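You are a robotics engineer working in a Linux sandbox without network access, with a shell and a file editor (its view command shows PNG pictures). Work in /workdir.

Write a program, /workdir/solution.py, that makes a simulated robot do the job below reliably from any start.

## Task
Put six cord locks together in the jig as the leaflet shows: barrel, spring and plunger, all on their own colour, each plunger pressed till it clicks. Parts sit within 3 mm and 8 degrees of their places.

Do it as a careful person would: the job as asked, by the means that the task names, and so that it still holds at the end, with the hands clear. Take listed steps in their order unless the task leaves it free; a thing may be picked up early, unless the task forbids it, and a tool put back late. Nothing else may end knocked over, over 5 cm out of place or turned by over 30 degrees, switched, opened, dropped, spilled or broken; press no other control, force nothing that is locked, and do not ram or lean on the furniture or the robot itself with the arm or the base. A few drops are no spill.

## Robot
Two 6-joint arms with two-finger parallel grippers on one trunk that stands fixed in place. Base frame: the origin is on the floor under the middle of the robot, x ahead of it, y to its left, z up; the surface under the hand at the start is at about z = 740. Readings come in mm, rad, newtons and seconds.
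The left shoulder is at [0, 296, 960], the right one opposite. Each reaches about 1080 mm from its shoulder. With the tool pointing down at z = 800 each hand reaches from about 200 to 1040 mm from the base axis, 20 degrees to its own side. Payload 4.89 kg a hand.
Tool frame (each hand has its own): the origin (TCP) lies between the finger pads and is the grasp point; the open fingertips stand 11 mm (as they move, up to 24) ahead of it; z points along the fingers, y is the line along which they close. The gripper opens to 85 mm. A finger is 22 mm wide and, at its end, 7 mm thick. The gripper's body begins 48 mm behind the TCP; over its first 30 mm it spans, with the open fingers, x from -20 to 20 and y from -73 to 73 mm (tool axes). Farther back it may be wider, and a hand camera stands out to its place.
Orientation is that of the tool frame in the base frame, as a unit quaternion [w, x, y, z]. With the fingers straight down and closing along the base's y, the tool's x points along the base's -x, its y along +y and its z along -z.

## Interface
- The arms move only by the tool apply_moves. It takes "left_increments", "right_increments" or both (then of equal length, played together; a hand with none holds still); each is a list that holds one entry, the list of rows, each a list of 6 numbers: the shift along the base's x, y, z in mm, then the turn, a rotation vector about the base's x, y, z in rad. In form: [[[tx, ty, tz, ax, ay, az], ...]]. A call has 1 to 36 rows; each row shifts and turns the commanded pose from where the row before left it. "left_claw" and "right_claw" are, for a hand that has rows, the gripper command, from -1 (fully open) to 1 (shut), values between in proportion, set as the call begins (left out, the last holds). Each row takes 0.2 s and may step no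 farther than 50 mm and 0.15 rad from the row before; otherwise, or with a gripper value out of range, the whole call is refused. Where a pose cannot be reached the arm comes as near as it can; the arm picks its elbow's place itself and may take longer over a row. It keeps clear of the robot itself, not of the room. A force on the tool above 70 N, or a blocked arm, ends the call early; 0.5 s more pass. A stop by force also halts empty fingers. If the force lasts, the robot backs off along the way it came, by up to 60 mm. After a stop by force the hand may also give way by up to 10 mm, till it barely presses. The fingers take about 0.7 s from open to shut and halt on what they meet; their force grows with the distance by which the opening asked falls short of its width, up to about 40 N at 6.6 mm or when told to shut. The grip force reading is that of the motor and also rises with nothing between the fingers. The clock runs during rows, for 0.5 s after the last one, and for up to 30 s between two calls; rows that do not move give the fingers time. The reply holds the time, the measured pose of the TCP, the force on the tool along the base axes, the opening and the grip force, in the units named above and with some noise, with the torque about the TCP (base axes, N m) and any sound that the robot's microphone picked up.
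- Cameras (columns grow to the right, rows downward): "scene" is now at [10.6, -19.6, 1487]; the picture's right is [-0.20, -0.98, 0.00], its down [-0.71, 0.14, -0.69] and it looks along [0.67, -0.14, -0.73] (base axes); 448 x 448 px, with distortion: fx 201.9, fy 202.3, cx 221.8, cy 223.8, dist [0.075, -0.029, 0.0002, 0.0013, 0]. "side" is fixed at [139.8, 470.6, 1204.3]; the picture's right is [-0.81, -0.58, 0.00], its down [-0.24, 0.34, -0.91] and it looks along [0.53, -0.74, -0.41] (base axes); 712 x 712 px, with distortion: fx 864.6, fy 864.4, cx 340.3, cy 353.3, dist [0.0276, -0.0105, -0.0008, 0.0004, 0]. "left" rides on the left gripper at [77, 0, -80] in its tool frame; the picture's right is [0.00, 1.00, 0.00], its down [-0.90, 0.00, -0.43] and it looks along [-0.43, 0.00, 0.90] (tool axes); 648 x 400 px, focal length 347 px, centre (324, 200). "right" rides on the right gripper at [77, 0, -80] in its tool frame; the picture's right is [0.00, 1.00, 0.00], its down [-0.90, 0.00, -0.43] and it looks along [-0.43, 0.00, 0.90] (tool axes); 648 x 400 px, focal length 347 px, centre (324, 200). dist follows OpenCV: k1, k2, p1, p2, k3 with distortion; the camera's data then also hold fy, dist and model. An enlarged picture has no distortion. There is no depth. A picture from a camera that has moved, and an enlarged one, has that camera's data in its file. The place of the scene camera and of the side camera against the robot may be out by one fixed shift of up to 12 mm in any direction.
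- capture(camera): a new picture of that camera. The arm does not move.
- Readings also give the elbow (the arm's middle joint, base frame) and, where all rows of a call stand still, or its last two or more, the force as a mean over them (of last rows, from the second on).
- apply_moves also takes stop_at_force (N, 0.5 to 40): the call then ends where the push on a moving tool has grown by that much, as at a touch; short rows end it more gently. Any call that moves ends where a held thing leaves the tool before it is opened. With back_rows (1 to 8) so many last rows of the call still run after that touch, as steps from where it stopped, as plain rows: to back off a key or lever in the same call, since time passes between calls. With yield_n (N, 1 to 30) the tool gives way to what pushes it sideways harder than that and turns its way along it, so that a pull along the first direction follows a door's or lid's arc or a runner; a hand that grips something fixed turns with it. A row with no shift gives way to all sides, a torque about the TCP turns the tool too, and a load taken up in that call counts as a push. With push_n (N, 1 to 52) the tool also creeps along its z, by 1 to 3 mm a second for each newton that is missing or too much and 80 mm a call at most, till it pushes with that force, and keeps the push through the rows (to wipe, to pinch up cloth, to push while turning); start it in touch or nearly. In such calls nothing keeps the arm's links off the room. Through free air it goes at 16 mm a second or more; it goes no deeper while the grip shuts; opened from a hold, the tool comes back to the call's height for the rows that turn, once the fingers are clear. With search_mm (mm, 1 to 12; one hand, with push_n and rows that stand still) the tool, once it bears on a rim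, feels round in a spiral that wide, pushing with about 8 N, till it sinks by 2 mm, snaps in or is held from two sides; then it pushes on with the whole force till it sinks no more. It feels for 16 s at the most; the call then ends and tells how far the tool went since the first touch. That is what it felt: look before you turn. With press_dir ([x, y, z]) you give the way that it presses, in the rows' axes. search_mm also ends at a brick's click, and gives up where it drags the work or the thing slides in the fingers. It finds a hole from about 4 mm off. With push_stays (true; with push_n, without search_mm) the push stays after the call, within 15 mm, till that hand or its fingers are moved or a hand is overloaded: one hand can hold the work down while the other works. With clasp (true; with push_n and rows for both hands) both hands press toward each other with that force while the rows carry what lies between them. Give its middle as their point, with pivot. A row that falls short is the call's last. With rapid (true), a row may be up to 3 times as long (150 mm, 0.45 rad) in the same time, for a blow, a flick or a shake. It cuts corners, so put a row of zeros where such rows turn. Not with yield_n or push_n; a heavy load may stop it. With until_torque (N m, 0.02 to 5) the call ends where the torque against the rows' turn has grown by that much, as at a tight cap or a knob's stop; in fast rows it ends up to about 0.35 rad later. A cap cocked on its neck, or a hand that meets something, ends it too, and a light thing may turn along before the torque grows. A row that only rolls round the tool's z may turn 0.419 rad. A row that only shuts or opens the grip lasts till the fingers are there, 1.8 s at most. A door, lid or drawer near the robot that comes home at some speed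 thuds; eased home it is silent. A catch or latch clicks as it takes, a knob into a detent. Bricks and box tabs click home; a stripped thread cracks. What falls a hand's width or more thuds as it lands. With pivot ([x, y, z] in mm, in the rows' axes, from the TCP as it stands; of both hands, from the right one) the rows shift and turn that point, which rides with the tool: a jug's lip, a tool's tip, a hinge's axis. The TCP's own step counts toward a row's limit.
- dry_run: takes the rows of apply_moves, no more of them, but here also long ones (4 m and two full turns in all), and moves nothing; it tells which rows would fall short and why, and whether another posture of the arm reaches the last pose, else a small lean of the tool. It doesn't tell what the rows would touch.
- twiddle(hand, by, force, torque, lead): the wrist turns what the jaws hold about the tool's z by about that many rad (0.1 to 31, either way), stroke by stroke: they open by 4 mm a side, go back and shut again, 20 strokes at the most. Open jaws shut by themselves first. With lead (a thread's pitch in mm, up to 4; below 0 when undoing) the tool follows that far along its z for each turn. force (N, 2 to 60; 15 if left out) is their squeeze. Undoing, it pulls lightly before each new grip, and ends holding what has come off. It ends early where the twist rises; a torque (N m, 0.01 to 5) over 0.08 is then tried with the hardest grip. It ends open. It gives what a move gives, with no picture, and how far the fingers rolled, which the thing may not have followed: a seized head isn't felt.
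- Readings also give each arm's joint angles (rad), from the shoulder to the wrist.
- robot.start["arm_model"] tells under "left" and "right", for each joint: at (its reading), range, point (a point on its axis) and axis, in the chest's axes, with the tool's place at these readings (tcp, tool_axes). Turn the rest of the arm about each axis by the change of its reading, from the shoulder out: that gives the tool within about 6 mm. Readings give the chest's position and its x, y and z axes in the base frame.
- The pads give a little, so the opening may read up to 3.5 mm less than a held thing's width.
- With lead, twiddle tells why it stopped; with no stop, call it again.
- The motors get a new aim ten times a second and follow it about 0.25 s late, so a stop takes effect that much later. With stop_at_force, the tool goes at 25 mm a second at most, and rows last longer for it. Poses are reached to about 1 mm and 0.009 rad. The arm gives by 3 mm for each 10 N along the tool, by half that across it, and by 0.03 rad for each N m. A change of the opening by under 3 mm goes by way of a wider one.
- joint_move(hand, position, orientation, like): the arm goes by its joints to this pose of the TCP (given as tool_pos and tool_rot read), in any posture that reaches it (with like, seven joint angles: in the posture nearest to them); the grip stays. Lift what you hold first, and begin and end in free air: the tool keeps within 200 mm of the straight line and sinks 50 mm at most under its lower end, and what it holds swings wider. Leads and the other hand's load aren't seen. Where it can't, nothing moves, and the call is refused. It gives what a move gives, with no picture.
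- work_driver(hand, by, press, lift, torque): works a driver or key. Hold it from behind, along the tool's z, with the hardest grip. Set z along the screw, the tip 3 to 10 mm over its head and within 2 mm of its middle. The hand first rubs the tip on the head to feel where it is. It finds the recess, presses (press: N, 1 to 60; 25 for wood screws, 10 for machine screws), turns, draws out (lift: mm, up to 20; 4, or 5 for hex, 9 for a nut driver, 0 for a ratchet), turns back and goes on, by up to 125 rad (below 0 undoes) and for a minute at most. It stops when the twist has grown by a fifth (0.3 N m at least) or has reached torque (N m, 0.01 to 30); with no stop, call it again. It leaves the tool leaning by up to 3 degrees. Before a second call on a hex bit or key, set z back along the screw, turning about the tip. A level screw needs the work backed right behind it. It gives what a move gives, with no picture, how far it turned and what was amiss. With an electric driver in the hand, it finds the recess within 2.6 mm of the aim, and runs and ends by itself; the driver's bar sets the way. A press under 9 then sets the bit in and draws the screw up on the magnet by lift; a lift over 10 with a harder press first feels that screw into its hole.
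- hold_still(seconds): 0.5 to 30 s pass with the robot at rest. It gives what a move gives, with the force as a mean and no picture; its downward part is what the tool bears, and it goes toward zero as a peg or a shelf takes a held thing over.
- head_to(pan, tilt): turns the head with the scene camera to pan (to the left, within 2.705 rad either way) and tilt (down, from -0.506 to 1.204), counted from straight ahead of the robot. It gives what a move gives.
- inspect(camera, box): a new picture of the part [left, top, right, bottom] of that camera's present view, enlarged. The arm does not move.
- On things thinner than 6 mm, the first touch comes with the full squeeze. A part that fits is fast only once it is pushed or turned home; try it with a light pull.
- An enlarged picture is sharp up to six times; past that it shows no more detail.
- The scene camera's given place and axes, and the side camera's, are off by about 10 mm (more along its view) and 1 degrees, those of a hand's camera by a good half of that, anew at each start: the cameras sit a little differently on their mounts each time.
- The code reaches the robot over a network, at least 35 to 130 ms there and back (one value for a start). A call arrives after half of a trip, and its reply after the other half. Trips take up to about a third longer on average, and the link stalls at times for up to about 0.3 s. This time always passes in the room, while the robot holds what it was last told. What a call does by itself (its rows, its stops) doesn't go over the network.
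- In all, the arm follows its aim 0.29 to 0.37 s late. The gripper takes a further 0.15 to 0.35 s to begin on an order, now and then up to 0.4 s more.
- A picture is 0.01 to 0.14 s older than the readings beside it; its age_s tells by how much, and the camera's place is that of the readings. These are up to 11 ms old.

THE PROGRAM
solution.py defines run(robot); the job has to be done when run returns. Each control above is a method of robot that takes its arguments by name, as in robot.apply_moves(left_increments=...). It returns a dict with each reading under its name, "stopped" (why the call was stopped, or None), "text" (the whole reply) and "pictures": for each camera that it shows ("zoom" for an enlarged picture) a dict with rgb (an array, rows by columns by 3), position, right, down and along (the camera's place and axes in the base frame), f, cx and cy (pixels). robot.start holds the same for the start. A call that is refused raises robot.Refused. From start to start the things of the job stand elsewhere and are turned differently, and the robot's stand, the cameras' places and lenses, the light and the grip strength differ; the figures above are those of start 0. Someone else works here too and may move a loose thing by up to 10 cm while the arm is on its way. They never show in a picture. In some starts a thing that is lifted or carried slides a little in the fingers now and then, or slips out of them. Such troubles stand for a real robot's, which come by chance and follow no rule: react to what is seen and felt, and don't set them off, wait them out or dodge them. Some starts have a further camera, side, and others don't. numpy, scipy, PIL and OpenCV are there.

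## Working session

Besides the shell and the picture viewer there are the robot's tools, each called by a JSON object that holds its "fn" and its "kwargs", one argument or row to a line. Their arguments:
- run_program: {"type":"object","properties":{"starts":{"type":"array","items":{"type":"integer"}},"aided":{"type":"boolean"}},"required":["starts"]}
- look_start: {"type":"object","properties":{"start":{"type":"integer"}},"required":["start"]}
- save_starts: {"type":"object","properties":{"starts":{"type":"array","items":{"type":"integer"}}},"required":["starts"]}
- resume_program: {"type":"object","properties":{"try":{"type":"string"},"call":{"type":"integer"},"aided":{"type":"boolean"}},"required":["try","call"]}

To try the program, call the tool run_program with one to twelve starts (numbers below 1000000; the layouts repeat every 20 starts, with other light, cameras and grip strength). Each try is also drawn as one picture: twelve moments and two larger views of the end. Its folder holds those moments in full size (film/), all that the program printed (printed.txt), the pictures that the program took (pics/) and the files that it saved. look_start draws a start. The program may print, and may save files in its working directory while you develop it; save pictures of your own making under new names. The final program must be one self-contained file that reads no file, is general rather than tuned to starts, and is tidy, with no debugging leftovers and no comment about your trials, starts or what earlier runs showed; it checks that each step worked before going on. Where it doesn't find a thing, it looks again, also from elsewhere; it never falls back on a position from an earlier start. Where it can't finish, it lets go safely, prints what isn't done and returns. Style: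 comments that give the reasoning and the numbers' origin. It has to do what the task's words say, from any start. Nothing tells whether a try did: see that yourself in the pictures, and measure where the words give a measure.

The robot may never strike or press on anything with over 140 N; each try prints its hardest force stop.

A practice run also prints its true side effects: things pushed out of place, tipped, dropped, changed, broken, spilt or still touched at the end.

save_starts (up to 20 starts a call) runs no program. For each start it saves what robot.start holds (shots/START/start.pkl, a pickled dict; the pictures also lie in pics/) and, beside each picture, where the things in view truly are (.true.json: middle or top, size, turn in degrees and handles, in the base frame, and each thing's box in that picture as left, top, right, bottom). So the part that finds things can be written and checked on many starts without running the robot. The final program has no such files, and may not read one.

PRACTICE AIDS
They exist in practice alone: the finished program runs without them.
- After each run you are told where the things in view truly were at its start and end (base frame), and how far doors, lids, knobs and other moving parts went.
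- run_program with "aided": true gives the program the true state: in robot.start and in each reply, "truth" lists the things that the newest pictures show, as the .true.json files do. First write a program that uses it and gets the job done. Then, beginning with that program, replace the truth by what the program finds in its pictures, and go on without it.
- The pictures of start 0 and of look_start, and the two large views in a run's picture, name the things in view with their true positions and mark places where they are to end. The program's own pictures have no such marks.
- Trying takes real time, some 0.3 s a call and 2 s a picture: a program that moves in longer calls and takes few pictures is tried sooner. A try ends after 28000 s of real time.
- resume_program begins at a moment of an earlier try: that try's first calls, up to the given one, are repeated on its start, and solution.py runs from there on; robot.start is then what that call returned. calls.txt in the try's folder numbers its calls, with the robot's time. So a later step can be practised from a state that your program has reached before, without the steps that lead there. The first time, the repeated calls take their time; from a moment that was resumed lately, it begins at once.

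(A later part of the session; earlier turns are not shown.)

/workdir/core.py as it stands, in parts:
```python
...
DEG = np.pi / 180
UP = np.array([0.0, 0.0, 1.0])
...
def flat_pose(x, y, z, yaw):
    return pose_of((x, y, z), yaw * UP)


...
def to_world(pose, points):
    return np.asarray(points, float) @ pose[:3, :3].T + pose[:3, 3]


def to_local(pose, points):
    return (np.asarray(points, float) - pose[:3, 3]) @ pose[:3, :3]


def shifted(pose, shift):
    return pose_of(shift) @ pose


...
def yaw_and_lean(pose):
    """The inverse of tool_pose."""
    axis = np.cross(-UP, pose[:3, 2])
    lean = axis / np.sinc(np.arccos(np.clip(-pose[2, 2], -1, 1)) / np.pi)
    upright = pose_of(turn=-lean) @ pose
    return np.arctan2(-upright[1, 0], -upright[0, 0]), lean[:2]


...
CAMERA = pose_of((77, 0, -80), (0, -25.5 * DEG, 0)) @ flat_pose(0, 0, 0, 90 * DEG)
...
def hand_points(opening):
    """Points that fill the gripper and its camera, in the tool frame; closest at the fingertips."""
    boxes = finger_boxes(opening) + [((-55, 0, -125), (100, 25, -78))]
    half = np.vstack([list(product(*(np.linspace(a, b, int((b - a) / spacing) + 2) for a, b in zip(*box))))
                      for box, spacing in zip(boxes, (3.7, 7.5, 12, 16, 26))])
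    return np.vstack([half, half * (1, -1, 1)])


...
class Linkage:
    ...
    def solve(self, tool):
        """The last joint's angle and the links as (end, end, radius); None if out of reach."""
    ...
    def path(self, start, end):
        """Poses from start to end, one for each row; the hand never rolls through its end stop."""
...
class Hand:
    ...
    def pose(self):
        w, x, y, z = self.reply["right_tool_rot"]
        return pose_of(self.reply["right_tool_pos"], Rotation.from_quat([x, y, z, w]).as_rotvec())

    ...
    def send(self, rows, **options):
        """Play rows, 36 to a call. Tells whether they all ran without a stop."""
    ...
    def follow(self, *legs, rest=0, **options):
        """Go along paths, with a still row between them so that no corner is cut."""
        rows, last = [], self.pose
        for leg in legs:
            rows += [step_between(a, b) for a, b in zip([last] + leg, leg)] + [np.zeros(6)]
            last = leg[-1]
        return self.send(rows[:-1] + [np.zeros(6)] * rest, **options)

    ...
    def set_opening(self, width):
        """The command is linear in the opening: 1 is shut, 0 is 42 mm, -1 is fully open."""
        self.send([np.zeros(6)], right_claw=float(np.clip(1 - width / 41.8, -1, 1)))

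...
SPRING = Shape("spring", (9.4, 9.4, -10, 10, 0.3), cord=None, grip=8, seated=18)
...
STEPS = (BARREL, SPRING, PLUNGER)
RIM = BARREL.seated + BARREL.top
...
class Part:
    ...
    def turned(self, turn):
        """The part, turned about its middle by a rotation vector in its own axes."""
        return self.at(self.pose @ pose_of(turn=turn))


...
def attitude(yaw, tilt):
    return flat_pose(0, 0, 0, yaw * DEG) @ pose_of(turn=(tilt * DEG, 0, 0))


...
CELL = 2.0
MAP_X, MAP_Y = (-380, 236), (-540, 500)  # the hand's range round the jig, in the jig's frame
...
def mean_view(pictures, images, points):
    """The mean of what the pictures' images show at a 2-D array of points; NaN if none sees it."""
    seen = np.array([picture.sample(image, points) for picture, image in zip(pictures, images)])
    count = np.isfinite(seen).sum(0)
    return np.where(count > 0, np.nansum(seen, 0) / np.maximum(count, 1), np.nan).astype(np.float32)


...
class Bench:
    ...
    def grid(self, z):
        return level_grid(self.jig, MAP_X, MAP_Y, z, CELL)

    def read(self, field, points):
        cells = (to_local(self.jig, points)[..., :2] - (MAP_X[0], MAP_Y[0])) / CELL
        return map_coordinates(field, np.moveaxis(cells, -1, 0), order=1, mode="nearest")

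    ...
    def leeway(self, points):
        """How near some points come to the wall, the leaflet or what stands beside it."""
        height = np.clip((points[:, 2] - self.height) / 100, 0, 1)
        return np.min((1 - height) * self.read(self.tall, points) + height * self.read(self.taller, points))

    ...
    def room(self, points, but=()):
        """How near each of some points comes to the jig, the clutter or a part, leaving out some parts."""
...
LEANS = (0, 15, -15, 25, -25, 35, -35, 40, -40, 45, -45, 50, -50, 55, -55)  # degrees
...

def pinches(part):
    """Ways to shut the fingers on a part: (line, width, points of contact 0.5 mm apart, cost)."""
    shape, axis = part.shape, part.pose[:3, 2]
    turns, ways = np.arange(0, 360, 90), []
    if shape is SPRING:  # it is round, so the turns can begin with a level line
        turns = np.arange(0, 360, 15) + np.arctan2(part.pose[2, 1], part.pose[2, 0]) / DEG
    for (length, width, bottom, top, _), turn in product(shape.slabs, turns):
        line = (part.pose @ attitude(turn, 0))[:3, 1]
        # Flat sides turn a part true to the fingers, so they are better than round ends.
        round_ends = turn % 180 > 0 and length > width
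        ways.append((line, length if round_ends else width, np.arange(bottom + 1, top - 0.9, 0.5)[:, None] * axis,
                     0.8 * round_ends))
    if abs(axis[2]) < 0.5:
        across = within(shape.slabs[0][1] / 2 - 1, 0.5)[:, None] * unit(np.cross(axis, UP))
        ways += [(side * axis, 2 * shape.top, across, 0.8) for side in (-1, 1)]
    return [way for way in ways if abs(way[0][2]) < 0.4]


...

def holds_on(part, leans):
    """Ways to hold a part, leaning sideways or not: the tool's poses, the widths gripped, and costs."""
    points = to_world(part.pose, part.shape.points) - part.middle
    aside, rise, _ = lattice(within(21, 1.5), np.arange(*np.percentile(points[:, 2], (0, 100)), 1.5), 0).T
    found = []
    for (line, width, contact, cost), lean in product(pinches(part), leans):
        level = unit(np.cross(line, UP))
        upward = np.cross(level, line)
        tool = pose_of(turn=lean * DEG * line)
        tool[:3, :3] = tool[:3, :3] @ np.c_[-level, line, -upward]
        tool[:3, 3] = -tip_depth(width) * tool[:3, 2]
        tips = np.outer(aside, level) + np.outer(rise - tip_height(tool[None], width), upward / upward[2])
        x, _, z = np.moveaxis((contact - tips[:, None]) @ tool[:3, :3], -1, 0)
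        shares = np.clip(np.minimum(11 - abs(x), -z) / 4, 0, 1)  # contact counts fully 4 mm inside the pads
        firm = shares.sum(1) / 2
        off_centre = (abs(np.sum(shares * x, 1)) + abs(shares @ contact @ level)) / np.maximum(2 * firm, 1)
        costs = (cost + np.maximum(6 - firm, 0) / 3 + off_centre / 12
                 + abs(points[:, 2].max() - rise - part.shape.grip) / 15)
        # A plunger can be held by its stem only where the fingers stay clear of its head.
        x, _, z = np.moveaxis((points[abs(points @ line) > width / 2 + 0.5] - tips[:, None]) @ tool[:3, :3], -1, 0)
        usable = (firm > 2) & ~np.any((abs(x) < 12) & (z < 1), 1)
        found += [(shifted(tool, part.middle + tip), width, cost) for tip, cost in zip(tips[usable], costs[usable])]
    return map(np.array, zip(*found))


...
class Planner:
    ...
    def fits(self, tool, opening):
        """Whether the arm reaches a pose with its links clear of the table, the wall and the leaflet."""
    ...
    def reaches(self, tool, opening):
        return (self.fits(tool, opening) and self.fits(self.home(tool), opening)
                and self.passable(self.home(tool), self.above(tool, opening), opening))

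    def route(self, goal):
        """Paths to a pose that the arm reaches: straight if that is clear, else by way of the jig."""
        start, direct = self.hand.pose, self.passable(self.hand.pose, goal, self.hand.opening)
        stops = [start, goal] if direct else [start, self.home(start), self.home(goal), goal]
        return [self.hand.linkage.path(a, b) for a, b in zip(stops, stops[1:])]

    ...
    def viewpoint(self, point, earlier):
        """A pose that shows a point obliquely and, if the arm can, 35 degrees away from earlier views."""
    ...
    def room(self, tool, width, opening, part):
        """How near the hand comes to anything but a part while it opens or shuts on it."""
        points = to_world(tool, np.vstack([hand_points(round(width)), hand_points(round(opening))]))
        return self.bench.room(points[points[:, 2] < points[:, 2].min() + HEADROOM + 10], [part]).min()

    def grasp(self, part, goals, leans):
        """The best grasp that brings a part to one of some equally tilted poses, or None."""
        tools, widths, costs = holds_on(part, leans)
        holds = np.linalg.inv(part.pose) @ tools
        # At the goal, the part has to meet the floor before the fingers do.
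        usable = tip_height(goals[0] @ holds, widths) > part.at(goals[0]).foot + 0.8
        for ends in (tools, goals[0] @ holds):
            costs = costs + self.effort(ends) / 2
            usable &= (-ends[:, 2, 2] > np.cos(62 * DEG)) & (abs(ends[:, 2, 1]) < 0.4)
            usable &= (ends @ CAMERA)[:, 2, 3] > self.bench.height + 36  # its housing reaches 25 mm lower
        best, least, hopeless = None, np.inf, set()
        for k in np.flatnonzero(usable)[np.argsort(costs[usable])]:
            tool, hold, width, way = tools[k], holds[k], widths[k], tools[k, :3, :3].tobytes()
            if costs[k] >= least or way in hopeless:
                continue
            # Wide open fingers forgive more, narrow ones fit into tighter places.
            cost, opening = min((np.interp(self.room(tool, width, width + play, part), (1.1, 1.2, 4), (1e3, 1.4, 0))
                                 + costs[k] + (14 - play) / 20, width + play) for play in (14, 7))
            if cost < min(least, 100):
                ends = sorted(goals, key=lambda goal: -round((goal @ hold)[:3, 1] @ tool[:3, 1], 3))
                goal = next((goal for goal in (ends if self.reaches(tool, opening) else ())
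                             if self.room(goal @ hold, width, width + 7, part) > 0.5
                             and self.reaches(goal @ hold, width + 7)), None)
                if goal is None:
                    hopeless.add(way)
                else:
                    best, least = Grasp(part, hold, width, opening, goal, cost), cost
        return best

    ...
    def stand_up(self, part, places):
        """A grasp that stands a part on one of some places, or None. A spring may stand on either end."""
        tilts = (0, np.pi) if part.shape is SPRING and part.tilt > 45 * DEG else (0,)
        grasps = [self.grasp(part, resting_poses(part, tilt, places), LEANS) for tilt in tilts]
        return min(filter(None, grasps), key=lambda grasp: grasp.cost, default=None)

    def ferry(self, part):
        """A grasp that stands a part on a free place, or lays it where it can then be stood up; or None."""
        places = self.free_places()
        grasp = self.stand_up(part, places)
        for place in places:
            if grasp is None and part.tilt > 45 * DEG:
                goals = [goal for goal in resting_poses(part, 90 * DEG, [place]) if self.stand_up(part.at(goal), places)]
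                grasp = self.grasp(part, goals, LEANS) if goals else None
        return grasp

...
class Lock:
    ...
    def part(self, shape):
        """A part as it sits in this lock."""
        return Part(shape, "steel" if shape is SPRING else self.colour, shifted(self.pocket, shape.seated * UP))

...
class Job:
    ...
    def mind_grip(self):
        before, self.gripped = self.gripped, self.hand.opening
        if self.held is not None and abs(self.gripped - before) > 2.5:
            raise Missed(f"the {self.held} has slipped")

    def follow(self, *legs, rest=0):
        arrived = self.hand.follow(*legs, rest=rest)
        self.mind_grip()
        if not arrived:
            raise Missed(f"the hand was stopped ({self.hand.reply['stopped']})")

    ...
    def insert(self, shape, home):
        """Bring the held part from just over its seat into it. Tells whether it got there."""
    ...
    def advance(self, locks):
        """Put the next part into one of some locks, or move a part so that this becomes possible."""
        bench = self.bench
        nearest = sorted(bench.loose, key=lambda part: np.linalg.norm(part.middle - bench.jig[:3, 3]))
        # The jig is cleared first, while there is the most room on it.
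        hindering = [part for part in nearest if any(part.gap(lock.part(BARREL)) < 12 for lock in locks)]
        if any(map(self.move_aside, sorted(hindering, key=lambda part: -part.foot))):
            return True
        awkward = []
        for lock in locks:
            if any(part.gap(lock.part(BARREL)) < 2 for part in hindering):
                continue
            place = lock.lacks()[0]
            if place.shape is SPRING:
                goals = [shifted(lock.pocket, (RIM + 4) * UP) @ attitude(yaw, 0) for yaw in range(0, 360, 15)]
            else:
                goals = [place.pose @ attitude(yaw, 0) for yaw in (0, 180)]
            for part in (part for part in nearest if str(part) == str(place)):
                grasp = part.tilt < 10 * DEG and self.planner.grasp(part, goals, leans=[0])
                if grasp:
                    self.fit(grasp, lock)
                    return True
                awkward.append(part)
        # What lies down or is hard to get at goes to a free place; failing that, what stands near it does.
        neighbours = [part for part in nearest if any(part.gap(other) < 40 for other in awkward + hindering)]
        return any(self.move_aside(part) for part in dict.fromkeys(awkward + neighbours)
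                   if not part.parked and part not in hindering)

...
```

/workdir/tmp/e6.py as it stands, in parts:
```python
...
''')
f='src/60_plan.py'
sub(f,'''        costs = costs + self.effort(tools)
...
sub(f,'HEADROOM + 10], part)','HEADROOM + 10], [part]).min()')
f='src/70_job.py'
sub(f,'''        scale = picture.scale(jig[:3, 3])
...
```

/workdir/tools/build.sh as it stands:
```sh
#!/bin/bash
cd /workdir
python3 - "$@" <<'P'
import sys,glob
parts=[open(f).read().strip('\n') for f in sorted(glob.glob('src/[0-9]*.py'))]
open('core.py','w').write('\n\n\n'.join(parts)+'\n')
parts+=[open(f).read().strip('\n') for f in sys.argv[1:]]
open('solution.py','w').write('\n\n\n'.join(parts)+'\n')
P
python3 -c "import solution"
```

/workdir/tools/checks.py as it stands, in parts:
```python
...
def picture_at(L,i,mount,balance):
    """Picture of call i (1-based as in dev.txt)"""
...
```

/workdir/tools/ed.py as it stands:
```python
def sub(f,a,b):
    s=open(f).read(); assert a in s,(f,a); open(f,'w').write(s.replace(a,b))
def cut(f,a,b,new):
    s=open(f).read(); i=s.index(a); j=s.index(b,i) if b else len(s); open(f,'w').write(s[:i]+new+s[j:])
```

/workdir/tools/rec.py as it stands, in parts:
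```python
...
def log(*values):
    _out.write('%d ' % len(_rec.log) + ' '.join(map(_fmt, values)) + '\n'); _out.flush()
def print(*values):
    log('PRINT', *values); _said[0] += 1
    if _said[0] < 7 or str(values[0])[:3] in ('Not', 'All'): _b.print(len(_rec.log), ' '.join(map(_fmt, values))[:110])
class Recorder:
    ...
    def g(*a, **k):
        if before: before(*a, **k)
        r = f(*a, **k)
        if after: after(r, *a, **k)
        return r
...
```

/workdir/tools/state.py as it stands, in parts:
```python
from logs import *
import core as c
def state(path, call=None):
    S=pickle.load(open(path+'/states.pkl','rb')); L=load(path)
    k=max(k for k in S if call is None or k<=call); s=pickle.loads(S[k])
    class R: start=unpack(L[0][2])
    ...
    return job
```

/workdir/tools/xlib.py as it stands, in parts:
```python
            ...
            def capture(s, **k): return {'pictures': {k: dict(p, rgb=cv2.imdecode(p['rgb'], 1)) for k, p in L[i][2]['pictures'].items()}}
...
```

View /workdir/runs/025_start19/film.png

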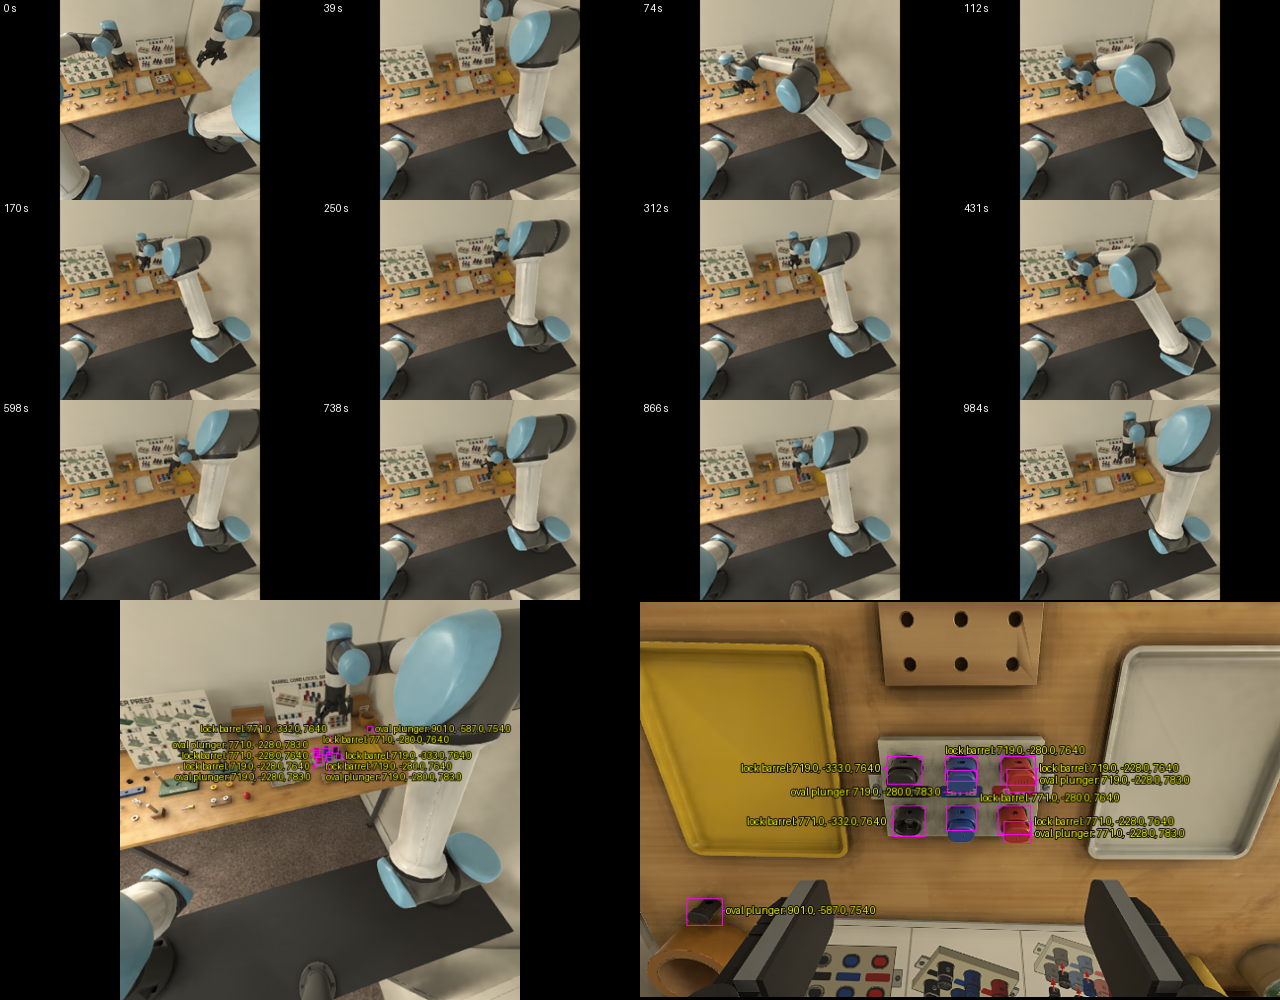

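```bash
cd /workdir && cat > tmp/t2.py <<'P'
import sys; sys.path.insert(0,'tools'); sys.path.insert(0,'.')
from state import *
from core import *
job=state('runs/025_start19',586); pl=job.planner; b=job.bench
q=b.loose[0]
tools,widths,costs=holds_on(q,LEANS); ways={}
for k in range(len(tools)): ways.setdefault(tools[k,:3,:3].tobytes(),[]).append(k)
for ks in ways.values():
    k=min(ks,key=lambda k:costs[k]); t=tools[k]; sol=pl.hand.linkage.solve(t)
    if sol is None or widths[k] in (13,21): continue
    o=widths[k]+7
    print('w',widths[k],'yaw %.0f'%(yaw_and_lean(t)[0]/DEG),'lean',(yaw_and_lean(t)[1]/DEG).round(),'room %.1f'%pl.room(t,widths[k],o,q),'fits',pl.fits(t,o),pl.reaches(t,o),'links',[round(b.leeway(np.linspace(a,c,6))-r) for a,c,r in sol[1]],'hand %.0f'%b.leeway(to_world(t,hand_points(round(o)))),'cam %.0f'%((t@CAMERA)[2,3]-b.height))
im=np.dstack([np.clip(b.taller*5,0,255),np.clip(b.bare*5,0,255),np.clip(b.tall*5,0,255)]).astype(np.uint8)
c=(to_local(b.jig,q.middle)[:2]-(MAP_X[0],MAP_Y[0]))/CELL; cv2.circle(im,(int(c[1]),int(c[0])),4,(0,255,0),-1)
from checks import picture_at
L=job.L; P=[picture_at(L,i,job.hand.mount_error,job.hand.balance) for i in range(555,583) if L[i-1][0]=='capture']
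top=np.nan_to_num(mean_view(P,[p.rgb for p in P],b.grid(0)))[...,::-1].astype(np.uint8)
cv2.imwrite('tmp/b1.png',cv2.resize(np.vstack([im[::-1,::-1][:150,260:],top[::-1,::-1][:150,260:]]),None,fx=3,fy=3))
P
python3 tmp/t2.py; ls runs/017_start19; tail -3 runs/017_start19/dev.txt; grep "pick black plunger" runs/017_start19/dev.txt
```

```text
w 17 yaw 77 lean [ 0. -0.] room 3.3 fits False False links [102, -28, -47, 17, 16] hand -7 cam 122
w 17 yaw 77 lean [-15.   3.] room 1.8 fits False False links [130, 27, 8, 15, 8] hand -8 cam 140
w 17 yaw 77 lean [15. -3.] room 5.3 fits False False links [74, -83, -101, -9, -15] hand -37 cam 100
w 17 yaw 77 lean [-24.   6.] room 0.9 fits False False links [147, 62, 42, -8, -11] hand -8 cam 147
w 17 yaw 77 lean [24. -6.] room 5.1 fits False False links [55, -117, -135, -50, -60] hand -54 cam 82
w 17 yaw 77 lean [-34.   8.] room 1.1 fits False False links [164, 95, 75, -17, -20] hand -8 cam 149
w 17 yaw 77 lean [34. -8.] room 4.7 fits False False links [36, -150, -168, -89, -102] hand -67 cam 61
w 17 yaw 77 lean [-39.   9.] room 1.2 fits False False links [172, 100, 78, -21, -25] hand -8 cam 150
w 17 yaw 77 lean [39. -9.] room 4.9 fits False False links [27, -166, -177, -107, -121] hand -72 cam 51
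w 17 yaw 77 lean [-44.  10.] room 1.6 fits False False links [178, 96, 74, -24, -28] hand -8 cam 149
w 17 yaw 77 lean [ 44. -10.] room 4.4 fits False False links [18, -177, -177, -123, -137] hand -74 cam 41
w 17 yaw 77 lean [-49.  11.] room 1.5 fits False False links [185, 88, 71, -28, -32] hand -7 cam 148
w 17 yaw 77 lean [ 49. -11.] room 4.1 fits False False links [10, -177, -177, -138, -154] hand -77 cam 30
w 17 yaw 77 lean [-54.  12.] room 1.5 fits False False links [191, 81, 67, -31, -36] hand -11 cam 145
w 17 yaw 77 lean [ 54. -12.] room 3.9 fits False False links [2, -177, -177, -152, -169] hand -78 cam 19
w 17 yaw -103 lean [ 0. -0.] room 3.3 fits False False links [102, -28, -47, 17, 16] hand -7 cam 122
w 17 yaw -103 lean [15. -3.] room 5.3 fits False False links [74, -83, -101, -9, -15] hand -6 cam 140
w 17 yaw -103 lean [-15.   3.] room 1.8 fits False False links [130, 27, 8, 15, 8] hand -8 cam 100
w 17 yaw -103 lean [24. -6.] room 5.1 fits False False links [55, -117, -135, -50, -60] hand -14 cam 147
w 17 yaw -103 lean [-24.   6.] room 0.9 fits False False links [147, 62, 42, -8, -11] hand -8 cam 82
w 17 yaw -103 lean [34. -8.] room 4.7 fits False False links [36, -150, -168, -89, -102] hand -32 cam 149
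w 17 yaw -103 lean [-34.   8.] room 1.1 fits False False links [164, 95, 75, -17, -20] hand -13 cam 61
w 17 yaw -103 lean [39. -9.] room 4.9 fits False False links [27, -166, -177, -107, -121] hand -39 cam 150
w 17 yaw -103 lean [-39.   9.] room 1.2 fits False False links [172, 100, 78, -21, -25] hand -18 cam 51
w 17 yaw -103 lean [ 44. -10.] room 4.4 fits False False links [18, -177, -177, -123, -137] hand -43 cam 149
w 17 yaw -103 lean [-44.  10.] room 1.6 fits False False links [178, 96, 74, -24, -28] hand -21 cam 41
w 17 yaw -103 lean [ 49. -11.] room 4.1 fits False False links [10, -177, -177, -138, -154] hand -49 cam 148
w 17 yaw -103 lean [-49.  11.] room 1.5 fits False False links [185, 88, 71, -28, -32] hand -26 cam 30
w 17 yaw -103 lean [ 54. -12.] room 3.9 fits False False links [2, -177, -177, -152, -169] hand -53 cam 145
w 17 yaw -103 lean [-54.  12.] room 1.5 fits False False links [191, 81, 67, -31, -36] hand -30 cam 19
w 25 yaw -13 lean [ 0. -0.] room 9.6 fits False False links [102, -28, -47, 17, 16] hand -0 cam 122
w 25 yaw -13 lean [ -3. -15.] room 9.9 fits False False links [108, -13, -31, 72, 50] hand 25 cam 99
w 25 yaw -13 lean [ -6. -24.] room 11.9 fits False False links [108, -4, -23, 81, 68] hand 25 cam 82
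w 25 yaw -13 lean [ -8. -34.] room 13.9 fits False False links [104, 3, -16, 90, 73] hand 27 cam 61
w 25 yaw -13 lean [ -9. -39.] room 15.4 fits False False links [101, 5, -13, 94, 75] hand 27 cam 51
w 25 yaw -13 lean [-10. -44.] room 7.9 fits False False links [98, 7, -11, 98, 77] hand 27 cam 41
w 25 yaw -13 lean [-11. -49.] room 0.9 fits False False links [94, 9, -10, 101, 79] hand 28 cam 30
w 25 yaw -13 lean [-12. -54.] room -2.3 fits False False links [90, 9, -9, 104, 81] hand 29 cam 19
calls.txt
dev.txt
film.png
printed.txt
solution.py
states.pkl
746   held [-0.5 0.0 24.3] 9.50
757 examine steel [875.0 -439.8 750.0] -> steel spring [874.8 -439.6 749.9] t0 y0.0 0.66
759 PRINT Not done: the spring of a black lock, the plunger of a black lock, the spring of a black lock, the plunger of a black lock, the spring of a blue lock, the plunger of a blue lock, the spring of a blue lock, the plunger of a blue lock, the spring of a red lock, the plunger of a red lock, the spring of a red lock, the plunger of a red lock.
```

View /workdir/tmp/b1.png

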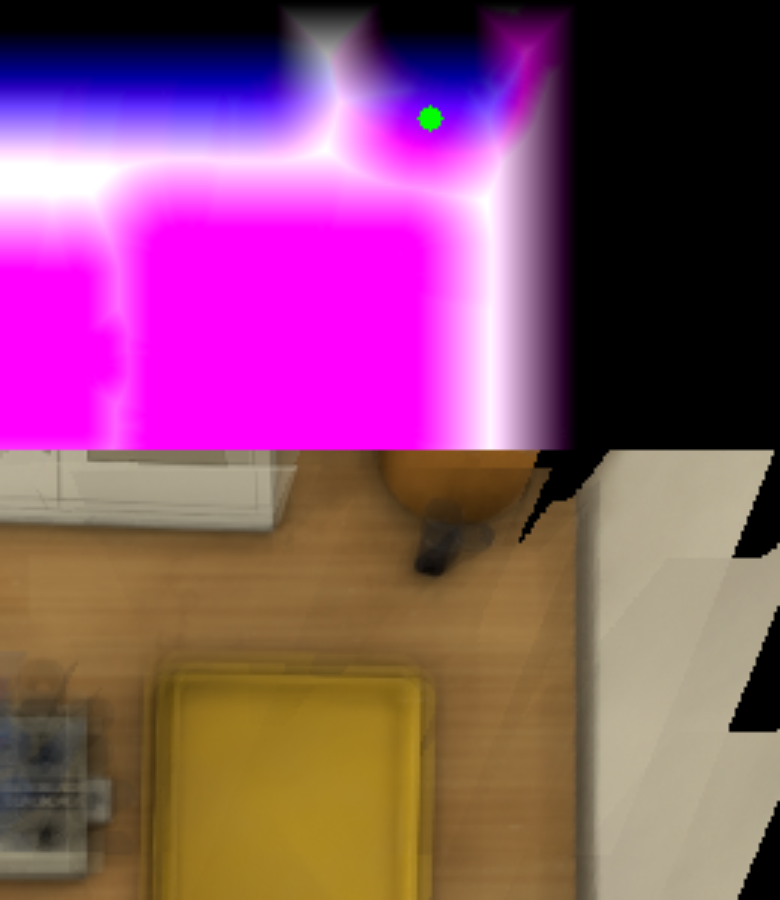

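```bash
cd /workdir && python3 - <<'P'
import sys; sys.path.insert(0,'tools')
from ed import *
cut('src/60_plan.py','def pinches(part):','''    if abs(axis[2]) < 0.5:''','''def pinches(part, exact):
    """Ways to shut the fingers on a part: (line, width, points of contact 0.5 mm apart, cost)."""
    shape, axis = part.shape, part.pose[:3, 2]
    turns, ways = np.arange(0, 360, 90 if exact else 22.5), []
    if shape is SPRING:  # it is round, so the turns can begin with a level line
        turns = np.arange(0, 360, 15) + np.arctan2(part.pose[2, 1], part.pose[2, 0]) / DEG
    for (length, width, bottom, top, _), turn in product(shape.slabs, turns):
        # Flat sides turn a part true to the fingers. Round ends don't, and held askew it may twist.
        cost = 0 if length == width or turn % 180 == 0 else 0.8 if turn % 90 == 0 else 3
        ways.append(((part.pose @ attitude(turn, 0))[:3, 1], width + (length - width) * abs(np.sin(turn * DEG)),
                     np.arange(bottom + 1, top - 0.9, 0.5)[:, None] * axis, cost))
''')
sub('src/60_plan.py','''def holds_on(part, leans):
    """Ways to hold a part, leaning sideways or not: the tool's poses, the widths gripped, and costs."""''','''def holds_on(part, exact):
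    """Ways to hold a part: the tool's poses, the widths gripped, and costs. Exact ones don't lean."""''')
sub('src/60_plan.py','product(pinches(part), leans)','product(pinches(part, exact), [0] if exact else LEANS)')
sub('src/60_plan.py','def grasp(self, part, goals, leans):','def grasp(self, part, goals, exact=False):')
sub('src/60_plan.py','holds_on(part, leans)\n','holds_on(part, exact)\n')
sub('src/60_plan.py','places), LEANS) for','places)) for')
sub('src/60_plan.py','self.grasp(part, goals, LEANS)','self.grasp(part, goals)')
sub('src/70_job.py','goals, leans=[0])','goals, exact=True)')
P
tools/build.sh tools/rec.py; cat > tmp/t6.py <<'P'
import sys; sys.path.insert(0,'tools'); sys.path.insert(0,'.')
import os; os.environ['OMP_NUM_THREADS']='1'; os.environ['OPENBLAS_NUM_THREADS']='1'
from state import *
from core import *
import time
job=state('runs/025_start19',586); pl=job.planner; b=job.bench
q=b.loose[0]
for yaw in range(0,180,20):
    t=time.time(); p=q.turned(yaw*DEG*UP); b.loose=[p]; g=pl.ferry(p); print(yaw, g and (round(g.cost,1),g.width,g.opening,yaw_and_lean(p.pose@g.hold)[1]/DEG),'%.1fs'%(time.time()-t))
P
python3 tmp/t6.py
```

```text
0 (np.float64(4.6), np.float64(22.65685424949238), np.float64(36.65685424949238), array([-21.2 , -13.25])) 0.7s
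20 (np.float64(4.5), np.float64(17.0), np.float64(24.0), array([-54.59,  -6.7 ])) 0.7s
40 (np.float64(1.6), np.float64(17.0), np.float64(31.0), array([-22.28, -11.35])) 0.6s
60 (np.float64(1.6), np.float64(17.0), np.float64(31.0), array([-17.05, -18.28])) 0.6s
80 (np.float64(2.8), np.float64(17.0), np.float64(31.0), array([-17.58, -41.42])) 0.6s
100 (np.float64(4.6), np.float64(22.65685424949238), np.float64(36.65685424949238), array([-18.58, -16.73])) 0.7s
120 (np.float64(3.6), np.float64(25.0), np.float64(39.0), array([-38.25, -11.69])) 0.7s
140 (np.float64(2.4), np.float64(25.0), np.float64(39.0), array([-19.97, -15.05])) 0.6s
160 (np.float64(3.0), np.float64(25.0), np.float64(39.0), array([-19.06, -29.35])) 0.6s
```

```bash
cd /workdir && cat > tmp/t7.py <<'P'
import sys; sys.path.insert(0,'tools'); sys.path.insert(0,'.')
import os; os.environ['OMP_NUM_THREADS']='1'; os.environ['OPENBLAS_NUM_THREADS']='1'
from state import *
from core import *
import time
rng=np.random.default_rng(1)
class V:
    def __init__(s,t): s.eye=(t@CAMERA)[:3,3]
for run in sys.argv[1:]:
    job=state('runs/'+run,200); pl=job.planner; b=job.bench; b.loose=[]; b.seated=[]; job.L=None
    out=[]
    vs=(400,340,200,0,-150,-240,-280,-310,-340,-365,-385)
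    for u in (175,160,140,110,0,-150,-200,-240):
        row=''
        for v in vs:
            cell=''
            for shape in STEPS:
                p=Part(shape,'red',b.jig@flat_pose(u,v,shape.top,rng.uniform(0,6.3)))
                pts=to_world(p.pose,shape.points)
                if b.room(pts).min()<3 or b.read(b.tall,pts).min()<3: cell+=' '; continue
                b.loose=[p]
                t1=pl.viewpoint(p.middle,[]); t2=None if t1 is None else pl.viewpoint(p.middle,[V(t1)])
                goals=[job.locks[0].part(shape).pose@attitude(y,0) for y in (0,180)] if shape is not SPRING else [shifted(job.locks[0].pocket,(RIM+4)*UP)@attitude(y,0) for y in range(0,360,15)]
                cell+='V' if t2 is None else '.' if pl.grasp(p,goals,True) else 'f' if pl.ferry(p) else 'X'
                b.loose=[]
            row+=cell.rjust(5)
        out.append('%5d %s'%(u,row))
    print(run,b.jig[:2,3].round(),'\n     ',''.join('%5d'%v for v in vs)); print('\n'.join(out),flush=True)
P
(timeout 570 python3 tmp/t7.py 025_start19 025_start47 > tmp/o1.txt 2>&1 &) ; timeout 570 python3 tmp/t7.py 025_start11 025_start69 > tmp/o2.txt 2>&1; while pgrep -f tmp/t7.py >/dev/null; do sleep 2; done; cat tmp/o1.txt tmp/o2.txt
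```

```text
025_start19 [ 745. -280.] 
        400  340  200    0 -150 -240 -280 -310 -340 -365 -385
  175   fff  fff   f             fff   ff             XX   X 
  160   fff  fff  fff  fff   ff  fff  fff  fff  fff  fff   X 
  140   fff  fff  ...  ...  ...  fff  fff  fff  fff  fff   f 
  110   fff  fff  ...  ...  ...  ...  fff  fff  fff  fff   ff
    0        ...  ...        .   ...        f   fff  fff   ff
 -150    ..  ...  ...        ..  ...   ff  fff  fff  fff   ff
 -200   ...  ...  ...  ...  ...  ...  fff  fff  fff  fff   f 
 -240   ...  ...  ...  ...  ...  ...  ...  fff  fff  fff   ff
025_start47 [ 595. -230.] 
        400  340  200    0 -150 -240 -280 -310 -340 -365 -385
  175   fff  fff                  XX  fff             XX   X 
  160   fff  ...   ..            ffX  fff  fff  fff  ffX   XX
  140   ...  ...  ...  ..f       fff  fff  fff  fff  fff   f 
  110        ...  ...  ...  ...  ...  fff  fff  fff  fff   f 
    0        ...  ...            ...  fff       fff  fff   ff
 -150         ..  ...                           fff  fff   ff
 -200   ...  ...  ...  ...  ...  ...  ...  ...  fff  fff   f 
 -240   ...  ...  ...  ...  fff  fff  .ff  ...  fff  fff   fX
025_start11 [ 445. -230.] 
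        400  340  200    0 -150 -240 -280 -310 -340 -365 -385
  175   fff  fff                 fff   ff            XXX   X 
  160   fff  ...        f   fff  ...  fff  fff  fff  fff   X 
  140   ...  ...  ...  ...  ...  ...  fff  fff  fff  fff   f 
  110   ...  ...  ...  ...  ...  ...  fff  fff  fff  fff   ff
    0                            ...  ...       fff  fff   ff
 -150    ..   .    .        fff  fff  fff  fff  fff  fff   XX
 -200   ...  ...  ...  fff  fff  fff  fff  fff  fff  Xff   X 
 -240   ...  ...  ...  fff  fff  fff  fff  fff  fff  XXX   X 
025_start69 [ 745. -180.] 
        400  340  200    0 -150 -240 -280 -310 -340 -365 -385
  175   XXX  fff        f   fff  fff  fff            XXX   X 
  160   fff  fff   f   fff  fff  fff  fff   ff  fff  fff   X 
  140   fff  fff  fff  ...  ...  fff  fff  fff  fff  fff   f 
  110   fff  fff  fff  ...  ...  fff  fff  fff  fff  fff   f 
    0        ...  ...            fff  fff       fff  fff   ff
 -150    .   ...  ...       ...  fff  fff  fff  fff  fff   ff
 -200   ...  ...  ...  ...  ...  fff  fff  fff  fff  fff   f 
 -240   ...  ...  ...  ...  ...  ...  fff  fff  fff  fff   ff
```

```bash
cd /workdir && awk '$1>=160 && $1<=340' runs/025_start5/dev.txt | grep -vE "held|into|insert|confirm" | cut -c1-170; grep -h "slide" runs/025_*/dev.txt | awk '{print $3}' | sort -n | uniq -c | tr '\n' ';'
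```

```text
161 pick black barrel [603.0 -11.3 762.0] t0 y14.5 lean [0.0 -0.0] hold [0.0 -0.0 27.2] 20 34 to black barrel [670.7 -232.0 764.0] t0 y90.0
173   slide 2.55
173 PRINT The black barrel has slid in the fingers and is taken afresh.
184 examine black [784.1 -140.5 755.1] -> black barrel [784.6 -139.4 758.0] t0 y90.5 0.92
184 pick black barrel [784.6 -139.4 758.0] t0 y90.5 lean [0.0 -0.0] hold [0.0 0.0 27.2] 20 34 to black barrel [670.7 -232.0 764.0] t0 y90.0
197   slide 0.00
202 pick blue barrel [468.5 -48.1 758.0] t0 y115.0 lean [0.0 -0.0] hold [0.0 -0.0 27.2] 20 34 to blue barrel [618.7 -180.0 764.0] t0 y90.0
217   slide 3.00
217 PRINT The blue barrel has slid in the fingers and is taken afresh.
228 examine blue [784.5 -139.6 754.7] -> blue barrel [784.6 -139.4 758.0] t0 y89.0 1.08
228 pick blue barrel [784.6 -139.4 758.0] t0 y89.0 lean [0.0 -0.0] hold [0.0 0.0 27.2] 20 34 to blue barrel [618.7 -180.0 764.0] t0 y90.0
237 PRINT Looking again, as the blue barrel has slipped.
271 examine blue [772.7 -121.9 754.0] -> blue barrel [773.8 -121.6 758.0] t0 y13.5 1.10
271 stock [] 16 boxes 3
271 pick blue barrel [773.8 -121.6 758.0] t0 y13.5 lean [0.0 -0.0] hold [0.0 0.0 27.2] 20 34 to blue barrel [618.7 -180.0 764.0] t0 y90.0
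284   slide 0.00
289 pick blue barrel [484.6 29.7 758.0] t0 y152.0 lean [0.0 -0.0] hold [0.0 0.0 27.2] 20 34 to blue barrel [670.7 -180.0 764.0] t0 y90.0
303   slide 0.00
308 pick red barrel [559.3 -284.9 758.0] t0 y159.0 lean [0.0 -0.0] hold [-0.0 0.0 27.2] 20 34 to red barrel [618.7 -128.0 764.0] t0 y90.0
320   slide 2.02
320 PRINT The red barrel has slid in the fingers and is taken afresh.
331 examine red [774.8 -38.9 756.4] -> red barrel [774.1 -38.7 758.0] t0 y91.0 0.86
331 pick red barrel [774.1 -38.7 758.0] t0 y91.0 lean [0.0 -0.0] hold [0.0 0.0 27.2] 20 34 to red barrel [618.7 -128.0 764.0] t0 y90.0
    208 0.00;      1 0.25;      2 0.56;      2 0.71;      1 1.03;      1 1.25;      1 2.02;      1 2.06;      1 2.51;      2 2.55;      1 3.00;      3 3.01;      1 3.54;
```

```bash
cd /workdir && cat > tmp/x5.py <<'P'
_CAP = 2000
_rng = [None]; _drops = [0]
_travel = Job.travel
def _dropping(self, goal):
    hand = self.hand
    if _rng[0] is None: _rng[0] = np.random.default_rng(int(abs(hand.mount_error[0]) * 1e6))
    rng = _rng[0]
    if self.held is None or _drops[0] >= 4 or rng.random() > 0.17: return _travel(self, goal)
    _drops[0] += 1
    path = sum(self.planner.route(goal), [])
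    k = len(path) if rng.random() < 0.5 else max(1, len(path) - rng.integers(0, 4))
    hand.follow(path[:k]); w = hand.opening
    hand.set_opening(w + 6); hand.send([np.zeros(6)] * 6); hand.set_opening(0)
    r = hand.robot.capture(camera='right')
    log('DROP', self.held, to_local(self.bench.jig, hand.pose[:3, 3]), [l.has for l in self.locks])
    self.mind_grip()
Job.travel = _dropping
P
tools/build.sh tools/rec.py tmp/x5.py; cp -r src tmp/src_v5
```

```text
(no output)
```

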